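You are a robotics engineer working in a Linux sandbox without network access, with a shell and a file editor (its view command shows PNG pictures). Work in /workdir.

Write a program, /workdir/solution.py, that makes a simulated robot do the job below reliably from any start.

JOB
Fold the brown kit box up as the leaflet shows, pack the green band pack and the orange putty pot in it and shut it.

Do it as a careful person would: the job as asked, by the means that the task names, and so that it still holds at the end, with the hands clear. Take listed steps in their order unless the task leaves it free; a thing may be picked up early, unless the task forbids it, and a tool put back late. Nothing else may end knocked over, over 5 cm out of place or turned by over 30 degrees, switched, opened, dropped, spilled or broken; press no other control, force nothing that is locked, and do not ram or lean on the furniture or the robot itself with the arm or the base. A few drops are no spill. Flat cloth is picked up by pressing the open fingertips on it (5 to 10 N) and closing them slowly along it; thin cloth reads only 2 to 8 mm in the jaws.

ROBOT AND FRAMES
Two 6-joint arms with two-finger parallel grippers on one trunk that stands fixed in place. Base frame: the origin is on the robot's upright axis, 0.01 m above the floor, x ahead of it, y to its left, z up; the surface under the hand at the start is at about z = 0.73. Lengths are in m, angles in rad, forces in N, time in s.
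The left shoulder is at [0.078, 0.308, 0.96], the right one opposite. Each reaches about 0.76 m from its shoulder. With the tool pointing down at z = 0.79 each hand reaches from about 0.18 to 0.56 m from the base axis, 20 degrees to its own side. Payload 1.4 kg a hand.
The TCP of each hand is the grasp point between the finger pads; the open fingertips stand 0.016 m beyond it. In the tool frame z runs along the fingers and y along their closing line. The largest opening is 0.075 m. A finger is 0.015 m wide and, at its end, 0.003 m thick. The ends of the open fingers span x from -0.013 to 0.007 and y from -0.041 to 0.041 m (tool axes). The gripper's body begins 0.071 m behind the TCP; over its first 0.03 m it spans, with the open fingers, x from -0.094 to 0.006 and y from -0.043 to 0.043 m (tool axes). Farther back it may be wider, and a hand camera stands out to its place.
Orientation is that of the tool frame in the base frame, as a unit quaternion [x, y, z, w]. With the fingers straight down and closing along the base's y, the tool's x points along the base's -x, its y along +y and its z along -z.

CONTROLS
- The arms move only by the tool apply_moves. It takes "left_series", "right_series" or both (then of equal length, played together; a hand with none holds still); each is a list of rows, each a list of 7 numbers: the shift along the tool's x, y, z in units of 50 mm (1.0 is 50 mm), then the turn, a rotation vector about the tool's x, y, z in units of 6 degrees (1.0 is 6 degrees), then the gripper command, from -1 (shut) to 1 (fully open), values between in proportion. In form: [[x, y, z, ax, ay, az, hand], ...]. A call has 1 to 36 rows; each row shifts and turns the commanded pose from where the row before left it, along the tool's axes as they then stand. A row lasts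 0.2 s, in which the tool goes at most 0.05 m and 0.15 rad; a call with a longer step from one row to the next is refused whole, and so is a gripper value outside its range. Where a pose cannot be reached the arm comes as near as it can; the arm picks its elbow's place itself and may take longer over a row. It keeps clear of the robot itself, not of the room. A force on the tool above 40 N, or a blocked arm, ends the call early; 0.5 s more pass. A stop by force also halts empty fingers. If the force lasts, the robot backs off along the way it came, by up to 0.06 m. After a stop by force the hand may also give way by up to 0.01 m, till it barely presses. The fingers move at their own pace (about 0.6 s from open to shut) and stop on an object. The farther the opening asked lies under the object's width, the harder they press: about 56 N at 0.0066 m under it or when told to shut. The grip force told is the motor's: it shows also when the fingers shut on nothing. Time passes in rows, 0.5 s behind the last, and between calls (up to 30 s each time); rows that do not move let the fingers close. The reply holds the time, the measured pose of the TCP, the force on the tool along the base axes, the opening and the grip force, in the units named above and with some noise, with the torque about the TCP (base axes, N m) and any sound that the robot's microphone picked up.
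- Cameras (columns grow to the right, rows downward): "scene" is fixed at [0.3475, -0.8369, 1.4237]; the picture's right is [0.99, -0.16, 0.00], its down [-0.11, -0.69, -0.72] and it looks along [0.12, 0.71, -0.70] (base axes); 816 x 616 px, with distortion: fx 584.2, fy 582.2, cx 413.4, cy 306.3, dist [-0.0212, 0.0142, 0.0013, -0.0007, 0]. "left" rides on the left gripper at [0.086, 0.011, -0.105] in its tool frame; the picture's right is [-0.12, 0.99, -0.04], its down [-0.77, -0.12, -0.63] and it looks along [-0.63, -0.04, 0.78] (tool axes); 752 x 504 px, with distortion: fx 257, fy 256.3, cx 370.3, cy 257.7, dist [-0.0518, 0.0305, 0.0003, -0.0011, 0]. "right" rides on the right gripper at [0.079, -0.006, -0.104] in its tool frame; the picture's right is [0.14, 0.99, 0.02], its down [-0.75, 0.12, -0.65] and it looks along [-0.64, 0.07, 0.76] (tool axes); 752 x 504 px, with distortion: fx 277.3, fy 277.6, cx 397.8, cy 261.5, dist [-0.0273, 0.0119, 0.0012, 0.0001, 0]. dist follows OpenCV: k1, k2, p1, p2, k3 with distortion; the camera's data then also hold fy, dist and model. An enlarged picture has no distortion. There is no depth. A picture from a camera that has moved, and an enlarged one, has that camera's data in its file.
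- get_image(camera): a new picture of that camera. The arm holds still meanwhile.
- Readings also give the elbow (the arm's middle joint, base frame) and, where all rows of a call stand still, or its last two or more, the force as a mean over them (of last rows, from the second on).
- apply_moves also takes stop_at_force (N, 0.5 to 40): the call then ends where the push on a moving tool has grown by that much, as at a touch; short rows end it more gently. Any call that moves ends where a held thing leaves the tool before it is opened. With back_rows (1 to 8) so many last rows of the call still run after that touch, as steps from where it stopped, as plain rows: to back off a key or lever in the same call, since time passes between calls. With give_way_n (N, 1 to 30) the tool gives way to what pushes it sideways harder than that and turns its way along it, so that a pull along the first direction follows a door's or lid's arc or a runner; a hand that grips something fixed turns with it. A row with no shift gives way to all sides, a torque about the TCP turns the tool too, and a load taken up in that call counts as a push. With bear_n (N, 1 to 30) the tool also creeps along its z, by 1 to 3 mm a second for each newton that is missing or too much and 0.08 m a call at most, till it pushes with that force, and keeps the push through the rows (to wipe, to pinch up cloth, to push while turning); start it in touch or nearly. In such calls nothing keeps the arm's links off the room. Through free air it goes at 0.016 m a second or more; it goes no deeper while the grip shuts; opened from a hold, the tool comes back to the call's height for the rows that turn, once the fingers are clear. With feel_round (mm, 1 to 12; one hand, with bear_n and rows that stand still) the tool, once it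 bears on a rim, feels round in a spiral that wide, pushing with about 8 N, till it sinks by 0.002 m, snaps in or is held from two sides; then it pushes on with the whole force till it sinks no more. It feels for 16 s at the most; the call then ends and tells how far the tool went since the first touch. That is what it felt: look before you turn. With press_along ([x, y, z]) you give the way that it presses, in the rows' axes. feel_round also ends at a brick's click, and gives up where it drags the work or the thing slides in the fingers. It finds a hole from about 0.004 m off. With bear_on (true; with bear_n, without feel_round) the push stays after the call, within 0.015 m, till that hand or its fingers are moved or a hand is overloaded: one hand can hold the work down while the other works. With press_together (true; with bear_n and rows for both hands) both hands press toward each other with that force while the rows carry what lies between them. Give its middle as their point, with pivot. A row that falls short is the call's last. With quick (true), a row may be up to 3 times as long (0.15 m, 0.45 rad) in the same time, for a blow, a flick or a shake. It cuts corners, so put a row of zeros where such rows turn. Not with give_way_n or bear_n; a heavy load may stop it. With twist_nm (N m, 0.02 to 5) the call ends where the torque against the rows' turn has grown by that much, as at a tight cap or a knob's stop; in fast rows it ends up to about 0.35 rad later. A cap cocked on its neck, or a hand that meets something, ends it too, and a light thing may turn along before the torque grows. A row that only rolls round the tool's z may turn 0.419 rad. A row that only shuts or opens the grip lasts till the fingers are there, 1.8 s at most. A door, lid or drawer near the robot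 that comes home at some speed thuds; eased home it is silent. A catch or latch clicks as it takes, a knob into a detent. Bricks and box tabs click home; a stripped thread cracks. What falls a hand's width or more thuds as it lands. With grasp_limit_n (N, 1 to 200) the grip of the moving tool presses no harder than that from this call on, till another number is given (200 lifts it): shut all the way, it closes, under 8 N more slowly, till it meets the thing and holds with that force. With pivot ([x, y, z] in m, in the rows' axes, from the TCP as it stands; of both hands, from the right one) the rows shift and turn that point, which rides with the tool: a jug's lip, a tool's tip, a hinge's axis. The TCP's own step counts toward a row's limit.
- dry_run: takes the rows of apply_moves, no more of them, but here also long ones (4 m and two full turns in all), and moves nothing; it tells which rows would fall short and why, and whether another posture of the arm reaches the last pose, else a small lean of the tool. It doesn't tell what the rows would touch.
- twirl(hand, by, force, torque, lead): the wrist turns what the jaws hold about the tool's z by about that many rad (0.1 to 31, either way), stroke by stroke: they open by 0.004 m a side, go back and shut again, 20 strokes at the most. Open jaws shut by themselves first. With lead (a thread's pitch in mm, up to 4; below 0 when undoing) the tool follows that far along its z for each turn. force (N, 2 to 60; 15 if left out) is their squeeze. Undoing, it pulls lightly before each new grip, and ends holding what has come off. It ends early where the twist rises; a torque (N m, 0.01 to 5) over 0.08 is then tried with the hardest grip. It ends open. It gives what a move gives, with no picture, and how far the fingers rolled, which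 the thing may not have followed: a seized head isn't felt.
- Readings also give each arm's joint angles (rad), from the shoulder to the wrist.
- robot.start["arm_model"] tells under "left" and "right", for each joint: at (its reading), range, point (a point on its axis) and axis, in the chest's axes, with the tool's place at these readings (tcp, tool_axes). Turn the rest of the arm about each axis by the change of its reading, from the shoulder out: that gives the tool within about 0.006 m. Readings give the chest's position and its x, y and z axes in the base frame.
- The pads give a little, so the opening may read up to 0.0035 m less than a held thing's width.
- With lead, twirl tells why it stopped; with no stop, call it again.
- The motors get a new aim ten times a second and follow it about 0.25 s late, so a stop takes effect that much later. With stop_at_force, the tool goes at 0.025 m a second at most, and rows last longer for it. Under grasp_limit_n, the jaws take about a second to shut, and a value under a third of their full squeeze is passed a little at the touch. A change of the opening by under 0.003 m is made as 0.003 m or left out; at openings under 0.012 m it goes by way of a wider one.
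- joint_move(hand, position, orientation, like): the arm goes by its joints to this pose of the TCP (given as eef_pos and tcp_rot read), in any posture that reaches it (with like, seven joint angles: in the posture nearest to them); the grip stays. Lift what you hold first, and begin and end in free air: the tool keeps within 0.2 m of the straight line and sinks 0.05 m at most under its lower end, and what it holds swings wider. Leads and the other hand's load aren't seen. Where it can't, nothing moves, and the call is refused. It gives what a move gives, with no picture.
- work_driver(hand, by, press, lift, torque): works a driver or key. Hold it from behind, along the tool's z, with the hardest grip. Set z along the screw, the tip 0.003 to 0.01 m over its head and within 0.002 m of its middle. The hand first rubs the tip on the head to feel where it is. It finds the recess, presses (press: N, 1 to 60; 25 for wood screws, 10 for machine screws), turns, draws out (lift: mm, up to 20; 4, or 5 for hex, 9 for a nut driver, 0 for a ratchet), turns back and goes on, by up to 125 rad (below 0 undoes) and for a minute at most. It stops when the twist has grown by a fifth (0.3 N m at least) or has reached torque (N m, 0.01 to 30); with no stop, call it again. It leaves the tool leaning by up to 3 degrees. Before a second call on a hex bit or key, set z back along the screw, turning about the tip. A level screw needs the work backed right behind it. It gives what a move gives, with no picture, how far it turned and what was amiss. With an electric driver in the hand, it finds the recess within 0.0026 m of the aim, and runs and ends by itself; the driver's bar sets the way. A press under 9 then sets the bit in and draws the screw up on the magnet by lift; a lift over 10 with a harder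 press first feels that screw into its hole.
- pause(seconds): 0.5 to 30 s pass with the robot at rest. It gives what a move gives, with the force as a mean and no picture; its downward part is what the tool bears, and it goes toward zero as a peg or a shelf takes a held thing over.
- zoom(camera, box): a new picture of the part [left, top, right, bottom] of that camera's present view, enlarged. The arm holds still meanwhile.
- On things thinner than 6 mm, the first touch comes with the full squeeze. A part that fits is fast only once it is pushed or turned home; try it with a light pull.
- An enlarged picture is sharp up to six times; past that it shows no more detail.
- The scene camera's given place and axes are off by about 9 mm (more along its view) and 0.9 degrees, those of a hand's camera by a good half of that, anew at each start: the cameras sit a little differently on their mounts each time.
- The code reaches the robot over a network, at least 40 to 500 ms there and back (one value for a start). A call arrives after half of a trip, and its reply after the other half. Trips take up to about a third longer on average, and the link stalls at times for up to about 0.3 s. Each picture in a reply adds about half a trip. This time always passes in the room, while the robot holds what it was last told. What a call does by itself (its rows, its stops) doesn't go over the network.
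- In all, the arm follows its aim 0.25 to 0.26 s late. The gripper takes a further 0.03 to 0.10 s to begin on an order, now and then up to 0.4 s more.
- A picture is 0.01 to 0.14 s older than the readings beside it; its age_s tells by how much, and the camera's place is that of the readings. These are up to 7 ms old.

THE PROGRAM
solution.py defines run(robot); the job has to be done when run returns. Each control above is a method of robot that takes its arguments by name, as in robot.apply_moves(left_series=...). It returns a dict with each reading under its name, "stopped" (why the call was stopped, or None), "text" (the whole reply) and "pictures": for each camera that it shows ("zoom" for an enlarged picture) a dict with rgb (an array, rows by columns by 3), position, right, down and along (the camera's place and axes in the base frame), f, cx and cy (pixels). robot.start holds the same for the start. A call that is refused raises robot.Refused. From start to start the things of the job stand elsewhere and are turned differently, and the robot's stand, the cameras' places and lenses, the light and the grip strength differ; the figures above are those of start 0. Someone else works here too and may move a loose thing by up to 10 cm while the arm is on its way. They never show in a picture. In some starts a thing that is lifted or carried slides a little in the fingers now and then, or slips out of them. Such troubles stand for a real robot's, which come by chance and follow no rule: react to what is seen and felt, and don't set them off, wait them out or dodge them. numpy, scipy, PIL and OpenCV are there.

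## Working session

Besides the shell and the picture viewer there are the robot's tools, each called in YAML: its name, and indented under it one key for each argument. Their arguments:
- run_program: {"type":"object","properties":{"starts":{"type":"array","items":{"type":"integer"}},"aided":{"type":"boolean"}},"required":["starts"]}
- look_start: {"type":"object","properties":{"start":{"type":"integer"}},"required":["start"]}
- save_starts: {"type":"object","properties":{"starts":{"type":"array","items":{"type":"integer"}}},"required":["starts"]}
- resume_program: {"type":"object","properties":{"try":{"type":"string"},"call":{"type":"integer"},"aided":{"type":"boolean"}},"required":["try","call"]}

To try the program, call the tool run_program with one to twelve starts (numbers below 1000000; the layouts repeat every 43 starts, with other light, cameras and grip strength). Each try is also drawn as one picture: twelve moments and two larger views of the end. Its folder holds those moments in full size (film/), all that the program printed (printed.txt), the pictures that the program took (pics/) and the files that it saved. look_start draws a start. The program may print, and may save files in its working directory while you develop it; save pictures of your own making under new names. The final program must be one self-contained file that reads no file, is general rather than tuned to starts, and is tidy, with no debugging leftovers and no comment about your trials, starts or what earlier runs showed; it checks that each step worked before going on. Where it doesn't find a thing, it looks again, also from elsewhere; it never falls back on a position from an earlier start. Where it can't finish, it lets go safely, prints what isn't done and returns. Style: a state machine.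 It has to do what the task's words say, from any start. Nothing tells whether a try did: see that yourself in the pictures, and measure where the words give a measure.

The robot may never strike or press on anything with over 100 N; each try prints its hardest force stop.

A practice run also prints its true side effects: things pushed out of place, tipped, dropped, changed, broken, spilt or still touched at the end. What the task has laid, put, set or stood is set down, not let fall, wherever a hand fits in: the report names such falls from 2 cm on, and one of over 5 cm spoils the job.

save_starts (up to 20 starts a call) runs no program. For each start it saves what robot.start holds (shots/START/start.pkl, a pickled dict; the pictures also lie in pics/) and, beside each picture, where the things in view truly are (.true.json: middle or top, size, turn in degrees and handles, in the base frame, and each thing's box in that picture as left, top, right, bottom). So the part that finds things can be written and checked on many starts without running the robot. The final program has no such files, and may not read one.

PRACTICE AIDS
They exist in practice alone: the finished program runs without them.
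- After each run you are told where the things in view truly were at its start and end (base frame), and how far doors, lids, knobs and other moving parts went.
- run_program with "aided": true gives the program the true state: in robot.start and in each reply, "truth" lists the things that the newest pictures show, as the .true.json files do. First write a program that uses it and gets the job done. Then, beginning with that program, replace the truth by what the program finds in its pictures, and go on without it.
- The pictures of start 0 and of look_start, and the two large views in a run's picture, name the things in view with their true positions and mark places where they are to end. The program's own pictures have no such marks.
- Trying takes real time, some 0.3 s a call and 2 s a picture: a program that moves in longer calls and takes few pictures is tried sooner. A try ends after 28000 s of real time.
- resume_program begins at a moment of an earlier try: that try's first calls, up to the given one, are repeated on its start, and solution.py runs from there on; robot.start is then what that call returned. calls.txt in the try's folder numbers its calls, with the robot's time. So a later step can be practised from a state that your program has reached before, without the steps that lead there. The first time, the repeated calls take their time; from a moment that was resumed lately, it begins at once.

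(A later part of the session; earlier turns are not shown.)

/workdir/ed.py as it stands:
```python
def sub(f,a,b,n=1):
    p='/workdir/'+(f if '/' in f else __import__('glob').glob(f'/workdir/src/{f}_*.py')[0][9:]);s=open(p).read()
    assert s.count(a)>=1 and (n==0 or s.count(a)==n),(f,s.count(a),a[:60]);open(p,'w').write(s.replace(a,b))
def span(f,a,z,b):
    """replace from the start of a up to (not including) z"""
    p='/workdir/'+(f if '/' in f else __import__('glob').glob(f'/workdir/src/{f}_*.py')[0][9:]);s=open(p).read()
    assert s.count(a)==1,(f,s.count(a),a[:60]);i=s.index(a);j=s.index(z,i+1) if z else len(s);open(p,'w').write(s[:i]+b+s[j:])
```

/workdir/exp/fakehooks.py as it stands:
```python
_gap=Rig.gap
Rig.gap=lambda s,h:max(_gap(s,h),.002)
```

```bash
cd /workdir; ls; wc src/*.py exp/*.py fake.py dev.py ed.py mk L 2>/dev/null; ls -d */ | head -50; ls runs 2>/dev/null | tail -5
```

```text
L
__pycache__
dev.py
ed.py
exp
fake.py
last
mk
montage.py
old
pics
runs
shots
solution.py
src
start0
tmp
   209   1029   7715 src/a_geom.py
    72    410   3229 src/b_box.py
   231   1112  10136 src/c_belief.py
   185   1229  10021 src/d_fit.py
   196   1105   9411 src/e_room.py
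   176    848   8138 src/f_rig.py
   349   1981  15172 src/g_strokes.py
   389   2246  20865 src/h_skills.py
    26     44   1194 exp/e1.py
     6     14    286 exp/e10.py
    18     34   1062 exp/e11.py
    37     71   1942 exp/e12.py
     9     17    528 exp/e13.py
    17     25   1038 exp/e14.py
    17     48    875 exp/e15.py
    13     29    987 exp/e16.py
    19     61   1567 exp/e17.py
    17     38    995 exp/e18.py
    32     97   2189 exp/e2.py
    27     66   1593 exp/e3.py
    19     30   1054 exp/e4.py
    20     38   1253 exp/e5.py
    21     48   1203 exp/e6.py
    10     19    829 exp/e7.py
    20     34    916 exp/e8.py
    13     31    561 exp/e9.py
     2      3     52 exp/fakehooks.py
    96    416   6204 exp/harness.py
    21     45   1114 exp/p0.py
    52    166   3037 exp/rig0.py
    45    200   3170 fake.py
    17     59   1215 dev.py
     7     41    563 ed.py
     2     17    142 mk
    17     94    968 L
  2407  11745 121224 total
__pycache__/
exp/
old/
pics/
runs/
shots/
src/
start0/
tmp/
066_start0
067_start0
068_start0
069_start0
070_start0
```

```bash
cd /workdir; cat src/a_geom.py src/b_box.py src/c_belief.py
```

```text
import functools
import itertools
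import math

import cv2
import numpy as np
from scipy.spatial.transform import Rotation

# ----------------------------------------------------------------------------
# Geometry
# ----------------------------------------------------------------------------

MM = 0.001
X, Y, Z = np.eye(3)
IDENTITY = np.eye(4)


def frame(rot=None, pos=(0, 0, 0)):
    out = IDENTITY.copy()
    if rot is not None:
        out[:3, :3] = rot
    out[:3, 3] = pos
    return out


def rodrigues(vec):
    return cv2.Rodrigues(np.asarray(vec, float))[0]


def rotvec(rot):
    return Rotation.from_matrix(rot).as_rotvec()


def spin(axis, degrees):
    return rodrigues(np.asarray(axis, float) * np.radians(degrees))


def cross(a, b):
    return a[..., [1, 2, 0]] * b[..., [2, 0, 1]] - a[..., [2, 0, 1]] * b[..., [1, 2, 0]]


def pivot(point, axis):
    """The constant, cosine and sine terms of a turn about an axis through a point."""
    full, quarter, half = (frame(rot, point - rot @ point) for rot in (spin(axis, a) for a in (0, 90, 180)))
    return np.stack([full + half, full - half, 2 * quarter - full - half], -1) / 2


def turned(terms, radians):
    return terms @ (1.0, math.cos(radians), math.sin(radians))


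def inverse(pose):
    return frame(pose[:3, :3].T, -pose[:3, :3].T @ pose[:3, 3])


def apply(pose, points):
    return np.asarray(points, float) @ pose[:3, :3].T + pose[:3, 3]


def unit(vec):
    return vec / (np.linalg.norm(vec, axis=-1, keepdims=True) + 1e-12)


def heading(degrees):
    return np.array([np.cos(np.radians(degrees)), np.sin(np.radians(degrees)), 0.0])


def shifted(pose, way):
    return frame(pose[:3, :3], pose[:3, 3] + way)


def blend(a, b, share):
    rot = a[:3, :3] @ rodrigues(rotvec(a[:3, :3].T @ b[:3, :3]) * share)
    return frame(rot, a[:3, 3] + (b[:3, 3] - a[:3, 3]) * share)


# ----------------------------------------------------------------------------
# The arms
# ----------------------------------------------------------------------------

HANDS = ("left", "right")
DOWN = np.diag([-1.0, 1.0, -1.0])
TIP = np.array([0.001, 0.0, 0.016])
SHOULDER = {"left": np.array([0.06, 0.3, 0.96]), "right": np.array([0.06, -0.3, 0.96])}
JOINT_POINTS = np.array([[0, 0, 0], [0.02, 0, 0], [0.02, 0, 0.264], [0.265, 0, 0.324],
                         [0.339, 0, 0.324], [0.339, 0, 0.324]])
JOINT_AXES = np.array([Z, Y, Y, Y, Z, X])
JOINT_PIVOTS = [pivot(*joint) for joint in zip(JOINT_POINTS, JOINT_AXES)]
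JOINT_LOW = np.array([-2.58, -1.536, -1.0, -1.536, -1.536, -2.059])
JOINT_HIGH = np.array([2.58, 2.059, 1.483, 1.536, 1.536, 2.059])
JOINT_USUAL = np.array([0, 0.5, 0.2, 0.7, 0, 0])
TOOL_AT_ZERO = frame(np.array([-Z, Y, X]).T, (0.5053, 0, 0.28))
WRIST = np.array([-0.044, 0, -0.1663])


def attitude(yaw, lean_to=0.0, lean=0.0):
    """Fingers down and turned by yaw, then the hand leant towards the heading lean_to."""
    return spin(heading(lean_to + 90), lean) @ spin(Z, yaw) @ DOWN


def tip_pose(point, rot, tip=TIP):
    return frame(rot, np.asarray(point, float) - rot @ tip)


def lowest_tip(rot, y=0.0):
    """The point across a fingertip's flat end that meets the table first."""
    return np.array([0.0015 - 0.0055 * np.clip(rot[2, 0] * 20, -1, 1), y, TIP[2]])


def link_frames(hand, joints):
    out, pose = [], frame(None, SHOULDER[hand])
    for terms, angle in zip(JOINT_PIVOTS, joints):
        pose = pose @ turned(terms, angle)
        out.append(pose)
    return np.array(out)


def joint_lines(links):
    """A point on each joint's axis, and its direction."""
    points, axes = (np.einsum("nij,nj->ni", links[:, :3, :3], v) for v in (JOINT_POINTS, JOINT_AXES))
    return points + links[:, :3, 3], axes


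def forward(hand, joints):
    return link_frames(hand, joints)[-1] @ TOOL_AT_ZERO


def solve_joints(hand, pose):
    """The joint angles for a tool pose, and by how much the arm could stretch further."""
    wrist = apply(pose, WRIST) - SHOULDER[hand]
    yaw = np.arctan2(wrist[1], wrist[0])
    rot = rodrigues(-yaw * Z) @ pose[:3, :3] @ TOOL_AT_ZERO[:3, :3].T
    pitch = np.arctan2(-rot[2, 0], rot[0, 0])
    swing = np.arcsin(np.clip(rot[1, 0], -1, 1))
    roll = np.arctan2(-rot[1, 2], rot[1, 1])
    out = np.hypot(*wrist[:2]) - 0.02 - 0.074 * np.cos(pitch)
    up = wrist[2] + 0.074 * np.sin(pitch)
    upper, fore, span = 0.264, np.hypot(0.245, 0.06), np.hypot(out, up)
    cosine = (span ** 2 - upper ** 2 - fore ** 2) / (2 * upper * fore)
    bend = np.arccos(np.clip(cosine, -1, 1))
    shoulder = np.arctan2(out, up) - np.arctan2(fore * np.sin(bend), upper + fore * np.cos(bend))
    elbow = bend - np.arctan2(0.245, 0.06)
    joints = np.array([yaw, shoulder, elbow, pitch - shoulder - elbow, swing, roll])
    return joints, upper + fore - 0.004 - span


def within_reach(hand, pose):
    joints, stretch = solve_joints(hand, pose)
    allowed = np.clip(joints, JOINT_LOW + 0.02, JOINT_HIGH - 0.02)
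    return pose if stretch > 0 and (allowed == joints).all() else forward(hand, allowed)


def block(xs, ys, zs):
    return np.array([(x, y, z) for x in xs for y in ys for z in zs], float)


@functools.lru_cache(200)
def hand_parts(gap):
    """Convex pieces of a hand in its tool frame: the fingers from their tips, body and camera."""
    levels = [(16, -4, 3), (-9, -27, 7.5), (-33, -50, 17), (-54, -92, 22), (-63, -92, 22)]
    parts = [np.vstack([block((back, 7), (0, sign * thick), (z,)) * MM + sign * gap / 2 * Y
                        for z, back, thick in pair])
             for pair in zip(levels, levels[1:]) for sign in (-1, 1)]
    parts.append(block((-94, 7), (-45, 45), (-63, -88)) * MM)
    for first in (0, 45):
        parts.append(np.array([heading(a) * 30 + (-44, 0, z)
                               for a in range(first, 360, 90) for z in (-88, -195)]) * MM)
    parts.append(block((-20, 80), (-12, 12), (-112, -126)) * MM)
    parts.append(np.array([(x, y, z) for y in (-22, 22) for x, z in
                           ((70, -116), (91, -95), (112, -116), (91, -137))]) * MM)
    return np.array(parts)


LINK_PARTS = [(1, block((-15, 55), (-35, 35), (20, 300)) * MM),
              (2, block((-15, 90), (-45, 45), (230, 355)) * MM),
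              (2, block((60, 295), (-30, 30), (295, 353)) * MM),
              (3, block((237, 345), (-35, 35), (296, 375)) * MM),
              (3, block((309, 369), (-30, 30), (355, 415)) * MM)]
LINK_MASSES = [(1, 1.5, (0.02, 0, 0.13)), (2, 1.0, (0.14, 0, 0.32)), (3, 0.47, (0.32, 0, 0.38)),
               (4, 0.4, (0.34, 0, 0.33)), (5, 0.6, (0.42, 0, 0.32))]


def arm_parts(hand, pose, gap, joints=None):
    links = link_frames(hand, solve_joints(hand, pose)[0] if joints is None else joints)
    return np.concatenate([apply(pose, hand_parts(gap)), [apply(links[i], p) for i, p in LINK_PARTS]])


def weight_torques(hand, joints):
    links = link_frames(hand, joints)
    points, axes = joint_lines(links)
    torques = np.zeros(6)
    for index, mass, centre in LINK_MASSES:
        lever = apply(links[index], centre) - points
        moment = 9.8 * mass * (lever[:, 0] * axes[:, 1] - lever[:, 1] * axes[:, 0])
        torques[:index + 1] += moment[:index + 1]
    return torques


PLATFORM = ((-0.1, 0.185), (-0.46, 0.46), (0.845, 0.895))
JOINT_STIFFNESS = np.array([290.0, 290, 270, 9.2, 9.2, 9.2])


def pressing(hand, pose, force, point=TIP):
    """The command under which the soft arm, held at this pose, pushes with this force."""
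    joints = solve_joints(hand, pose)[0]
    links = link_frames(hand, joints)
    points, axes = joint_lines(links)
    torques = cross(axes, apply(pose, point) - points) @ force
    return forward(hand, joints + torques / JOINT_STIFFNESS) @ inverse(links[-1] @ TOOL_AT_ZERO) @ pose


# ----------------------------------------------------------------------------
# The box: origin in the middle of its floor, y to the front wall, x to the far side
# ----------------------------------------------------------------------------

HALF_CARD = 1.5 * MM


class Panel:
    """A stiff panel of the blank: its hinge and its outline, in mm, as the blank lies flat."""

    def __init__(self, parent, hinge, outward, outline):
        self.parent = parent
        self.outward = np.asarray(outward, float)
        self.hinge = self.outward * hinge * MM
        self.axis = np.cross(self.outward, Z)
        points = np.array([(x, y, 0.0) for x, y in outline]) * MM
        area = np.cross(points, np.roll(points, -1, 0))[:, 2].sum()
        self.outline = points if area > 0 else points[::-1]
        self.length = ((points - self.hinge) @ self.outward).max()
        self.slab = block(*zip(points.min(0) - HALF_CARD * Z, points.max(0) + HALF_CARD * Z))
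        self.hinge = self.hinge + self.axis * (self.slab.mean(0) @ self.axis)
        self.pivot = pivot(self.hinge, self.axis)

    def spot(self, out, along=0.0, up=0.0):
        """The point so far out from the hinge's middle, along the hinge and above the card's middle."""
        return self.hinge + out * self.outward + along * self.axis + up * Z


def make_panels():
    def mirrored(half):
        return half + [(-x, y) for x, y in half[::-1]]

    def flipped(points, sx, sy=1):
        return [(sx * x, sy * y) for x, y in points]

    side = [(91.5, -78), (143.2, -78), (143.2, 78), (91.5, 78)]
    ear = [(94.6, 78), (141.5, 78), (141.5, 117), (131.4, 137), (94.6, 137)]
    wing = [(87.2, -140.7), (93.3, -140.9), (103.5, -147.5), (116, -161), (124.6, -174.7),
            (132.5, -190), (132.5, -263.5), (87.2, -281.5)]
    panels = {
        "floor": Panel(None, 0, Y, mirrored([(91.5, -81.5), (91.5, 81.5)])),
        "front": Panel("floor", 81.5, Y, mirrored([(91.3, 81.5), (91.3, 134.5)])),
        "rim": Panel("front", 134.5, Y, mirrored([(87.6, 134.5), (87.6, 141.4)])),
        "inner": Panel("rim", 141.4, Y, mirrored([(87.6, 141.4), (84.5, 189.8)])),
        "back": Panel("floor", 81.5, -Y, mirrored([(91.3, -81.5), (91.3, -134.6)])),
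        "lid": Panel("back", 134.6, -Y, mirrored([(87.2, -134.6), (87.2, -287.3)])),
        "flap": Panel("lid", 287.3, -Y, mirrored([(83.3, -287.3), (71.3, -333)])),
    }
    for name, sx in (("near", -1), ("far", 1)):
        panels[name] = Panel("floor", 91.5, sx * X, flipped(side, sx))
        panels[name + " front ear"] = Panel(name, 78, Y, flipped(ear, sx))
        panels[name + " back ear"] = Panel(name, 78, -Y, flipped(ear, sx, -1))
        panels[name + " wing"] = Panel("lid", 87.2, sx * X, flipped(wing, sx))
    return panels


PANELS = make_panels()
HINGES = [name for name in PANELS if name != "floor"]


def panel_frame(name, angles):
    """The move from a panel's place in the flat blank to its folded place."""
    if name == "floor":
        return IDENTITY
    panel = PANELS[name]
    return panel_frame(panel.parent, angles) @ turned(panel.pivot, math.radians(angles.get(name, 0.0)))


def panel_frames(angles):
    return {name: panel_frame(name, angles) for name in PANELS}


# ----------------------------------------------------------------------------
# What the robot believes: errors of arms and cameras, the box's place and its folds
# ----------------------------------------------------------------------------

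def twist(values):
    return frame(rodrigues(values[3:]), values[:3])


def twist_columns(rot, point):
    """Base-frame twists of unit shifts along, and turns about, the axes rot through point."""
    out = np.zeros((6, 6))
    out[:3, :3] = out[3:, 3:] = rot
    out[:3, 3:] = np.cross(point, rot.T).T
    return out


class Belief:
    """One Gaussian over all that is not read exactly."""

    def __init__(self, start):
        links = np.tile([0.001] * 3 + [0.005] * 3, (6, 1))
        links[:, 3:] += JOINT_AXES * np.array([0.012, 0.035, 0.04, 0.04, 0.02, 0.05])[:, None]
        links[0, :3] = 0.002
        spreads = {"box": [0.1, 0.1, 0.015, 0.001, 0.001, 1.0],
                   "angles": [0.3] * len(HINGES),
                   "scene": [0.006, 0.006, 0.015, 0.012, 0.012, 0.012]}
        self.mount = {}
        for hand in HANDS:
            spreads[hand + " links"] = links.ravel()
            spreads[hand + " sag"] = [1e-5, 0.002, 0.004, 0.008, 0.008, 1e-5]
            spreads[hand + " gain"] = [0.008, 0.012, 0.015, 0.012, 0.012, 0.008]
            spreads[hand] = [0.004, 0.004, 0.009, 0.008, 0.008, 0.008]
            model = start["arm_model"][hand]
            tool = frame(nearest_rotation(model["tool_axes"]), start[hand + "_eef_pos"])
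            self.mount[hand] = inverse(tool) @ View(hand, start["pictures"][hand]).read
        self.part, at = {}, 0
        for name, values in spreads.items():
            self.part[name] = np.arange(at, at + len(values))
            at += len(values)
        self.mean = np.zeros(at)
        self.cov = np.diag(np.concatenate(list(spreads.values())) ** 2)

    def values(self, name):
        return self.mean[self.part[name]]

    @property
    def box(self):
        x, y, z, roll, pitch, yaw = self.values("box")
        return frame(rodrigues([roll, pitch, 0]) @ rodrigues(yaw * Z), (x, y, z))

    @property
    def yaw(self):
        return np.degrees(self.values("box")[5])

    @property
    def angles(self):
        return dict(zip(HINGES, self.values("angles")))

    def index(self, hinge):
        return self.part["angles"][HINGES.index(hinge)]

    def doubt(self, hinge):
        return np.sqrt(self.cov[self.index(hinge), self.index(hinge)])

    def forget(self, index, value, spread):
        self.mean[index] = value
        self.cov[index, :] = self.cov[:, index] = 0
        self.cov[index, index] = spread ** 2

    def expect(self, hinge, degrees, spread):
        self.forget(self.index(hinge), degrees, spread)

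    def expect_box(self, x, y, yaw, spread, turn):
        self.forget(0, x, spread)
        self.forget(1, y, spread)
        self.forget(5, np.radians(yaw), np.radians(turn))

    def loosen_box(self, spread, turn):
        self.expect_box(*self.box[:2, 3], self.yaw, spread, turn)

    def links(self, hand, read):
        """The true link frames when the tool is read at this pose."""
        joints = solve_joints(hand, read)[0]
        joints = (joints + self.values(hand + " sag") * weight_torques(hand, joints)
                  + self.values(hand + " gain") * (joints - JOINT_USUAL))
        errors = self.values(hand + " links").reshape(6, 6)
        out, pose = [], frame(None, SHOULDER[hand])
        for point, axis, angle, error in zip(JOINT_POINTS, JOINT_AXES, joints, errors):
            rot = rodrigues(error[3:]) @ rodrigues(axis * angle)
            pose = pose @ frame(rot, point + error[:3] - rot @ point)
            out.append(pose)
        return out

    def true_pose(self, hand, read):
        solved = forward(hand, solve_joints(hand, read)[0])
        return self.links(hand, read)[-1] @ TOOL_AT_ZERO @ inverse(solved) @ read

    def read_pose(self, hand, true):
        """The reading at which the tool truly has this pose."""
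        read = true
        for _ in range(3):
            read = read @ inverse(self.true_pose(hand, read)) @ true
        return read

    def tool_slopes(self, hand, read):
        """The tool's base-frame twist per unit of each unknown."""
        slopes = np.zeros((6, len(self.mean)))
        columns = [twist_columns(link[:3, :3], apply(link, point))
                   for link, point in zip(self.links(hand, read), JOINT_POINTS)]
        slopes[:, self.part[hand + " links"]] = np.hstack(columns)
        about_axes = np.array([c[:, 3:] @ a for c, a in zip(columns, JOINT_AXES)]).T
        joints = solve_joints(hand, read)[0]
        slopes[:, self.part[hand + " sag"]] = about_axes * weight_torques(hand, joints)
        slopes[:, self.part[hand + " gain"]] = about_axes * (joints - JOINT_USUAL)
        return slopes

    def camera(self, view):
        """A view's true camera pose, and its base-frame twist per unit of each unknown."""
        if view.name == "scene":
            pose, slopes = view.read, np.zeros((6, len(self.mean)))
        else:
            read = view.read @ inverse(self.mount[view.name])
            pose = self.true_pose(view.name, read) @ self.mount[view.name]
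            slopes = self.tool_slopes(view.name, read)
        pose = pose @ twist(self.values(view.name))
        slopes[:, self.part[view.name]] = twist_columns(pose[:3, :3], pose[:3, 3])
        return pose, slopes

    def measure(self, slopes, misses, noise):
        slopes = np.atleast_2d(slopes)
        spread = slopes @ self.cov @ slopes.T + np.eye(len(slopes)) * noise ** 2
        gain = self.cov @ slopes.T @ np.linalg.inv(spread)
        self.mean = self.mean + gain @ np.atleast_1d(misses)
        self.cov = self.cov - gain @ spread @ gain.T


# ----------------------------------------------------------------------------
# Pictures
# ----------------------------------------------------------------------------

def nearest_rotation(axes):
    left, _, right = np.linalg.svd(np.array(axes, float).T)
    return left @ right


class View:
    """A picture with its camera's data."""

    def __init__(self, name, picture):
        self.name = name
        self.rgb = np.asarray(picture["rgb"])
        self.size = np.array(self.rgb.shape[1::-1])
        self.read = frame(nearest_rotation([picture[k] for k in ("right", "down", "along")]),
                          picture["position"])
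        self.focal = np.array([picture["f"], picture.get("fy", picture["f"])])
        self.centre = np.array([picture["cx"], picture["cy"]])
        self.dist = np.array(picture.get("dist", np.zeros(5)), float)
        self.smooth = cv2.GaussianBlur(self.rgb.astype(np.float32), (0, 0), 0.8) + 8
        self.hidden = np.zeros(self.rgb.shape[:2], np.uint8)

    def pixels(self, points):
        """Pixels of points given in the camera's frame."""
        xy = np.clip(points[..., :2] / np.maximum(points[..., 2:], 1e-3), -50, 50)
        x, y = xy[..., 0], xy[..., 1]
        r2 = np.minimum(x * x + y * y, 4.0)
        k1, k2, p1, p2, k3 = self.dist
        gain = 1 + r2 * (k1 + r2 * (k2 + r2 * k3))
        bent = np.stack([x * gain + 2 * p1 * x * y + p2 * (r2 + 2 * x * x),
                         y * gain + p1 * (r2 + 2 * y * y) + 2 * p2 * x * y], -1)
        return bent * self.focal + self.centre

    def inside(self, pixels, border=3):
        return ((pixels > border) & (pixels < self.size - 1 - border)).all(-1)

    def hide(self, parts):
        """Marks the pixels covered by convex parts, given in the camera's frame."""
        for part in parts:
            shares = np.linspace(0, 1, 5)[:, None, None, None]
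            points = (part[:, None] * shares + part[None] * (1 - shares)).reshape(-1, 3)
            points = points[points[:, 2] > 0.02]
            if len(points) > 3:
                hull = cv2.convexHull(self.pixels(points).astype(np.int32))
                cv2.fillConvexPoly(self.hidden, hull, 1)
        self.hidden = cv2.dilate(self.hidden, np.ones((9, 9), np.uint8))


def sample(image, pixels):
    flat = np.clip(pixels.reshape(-1, pixels.shape[-2], 2), -9, 9999).astype(np.float32)
    values = cv2.remap(image, flat, None, cv2.INTER_LINEAR, borderMode=cv2.BORDER_REPLICATE)
    return values.reshape(pixels.shape[:-1] + image.shape[2:])


def find_fingertips(belief, hand, views):
    """Corrects a hand camera's mount by where it sees its own open fingertips."""
    view = views[0]
    grey = np.median([v.smooth[..., :2].mean(2) / np.percentile(v.smooth[..., :2], 70)
                      for v in views], 0).astype(np.float32)
    corners = np.array([[6.3, -39, 15.4], [6.3, 39, 15.4]]) * MM

    def project(points, change=np.zeros(6)):
        mount = belief.mount[hand] @ twist(belief.values(hand) + change)
        return view.pixels(apply(inverse(mount), points))

    found = []
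    for corner in corners:
        at = project(corner)
        up = unit(at - project(corner - 0.01 * Z + np.sign(corner[1]) * 0.001 * Y))
        across = np.array([-up[1], up[0]])
        steps = np.arange(-45, 45, 0.25)
        patch = sample(grey, at - steps[:, None, None] * up + steps[None, :, None] * across)
        limit = (np.percentile(patch[-100:], 8) + np.percentile(patch[:100], 30)) / 2
        labels = cv2.connectedComponents((patch < limit).astype(np.uint8))[1]
        counts = np.bincount(labels[-20:].ravel())[1:]
        if not counts.any():
            return False
        rows, columns = np.nonzero(labels == 1 + counts.argmax())
        top = rows.min()
        if top == 0:
            return False
        found.append(at - steps[top] * up + steps[columns[rows < top + 8]].mean() * across)
    prior = belief.mean.copy(), belief.cov.copy()
    for _ in range(3):
        slopes = np.zeros((4, len(belief.mean)))
        slopes[:, belief.part[hand]] = np.array(
            [(project(corners, d * 1e-5) - project(corners)).ravel() * 1e5 for d in np.eye(6)]).T
        misses = (np.array(found) - project(corners)).ravel() + slopes @ (belief.mean - prior[0])
        belief.mean, belief.cov = prior
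        belief.measure(slopes, misses, 0.5)
    return True
```

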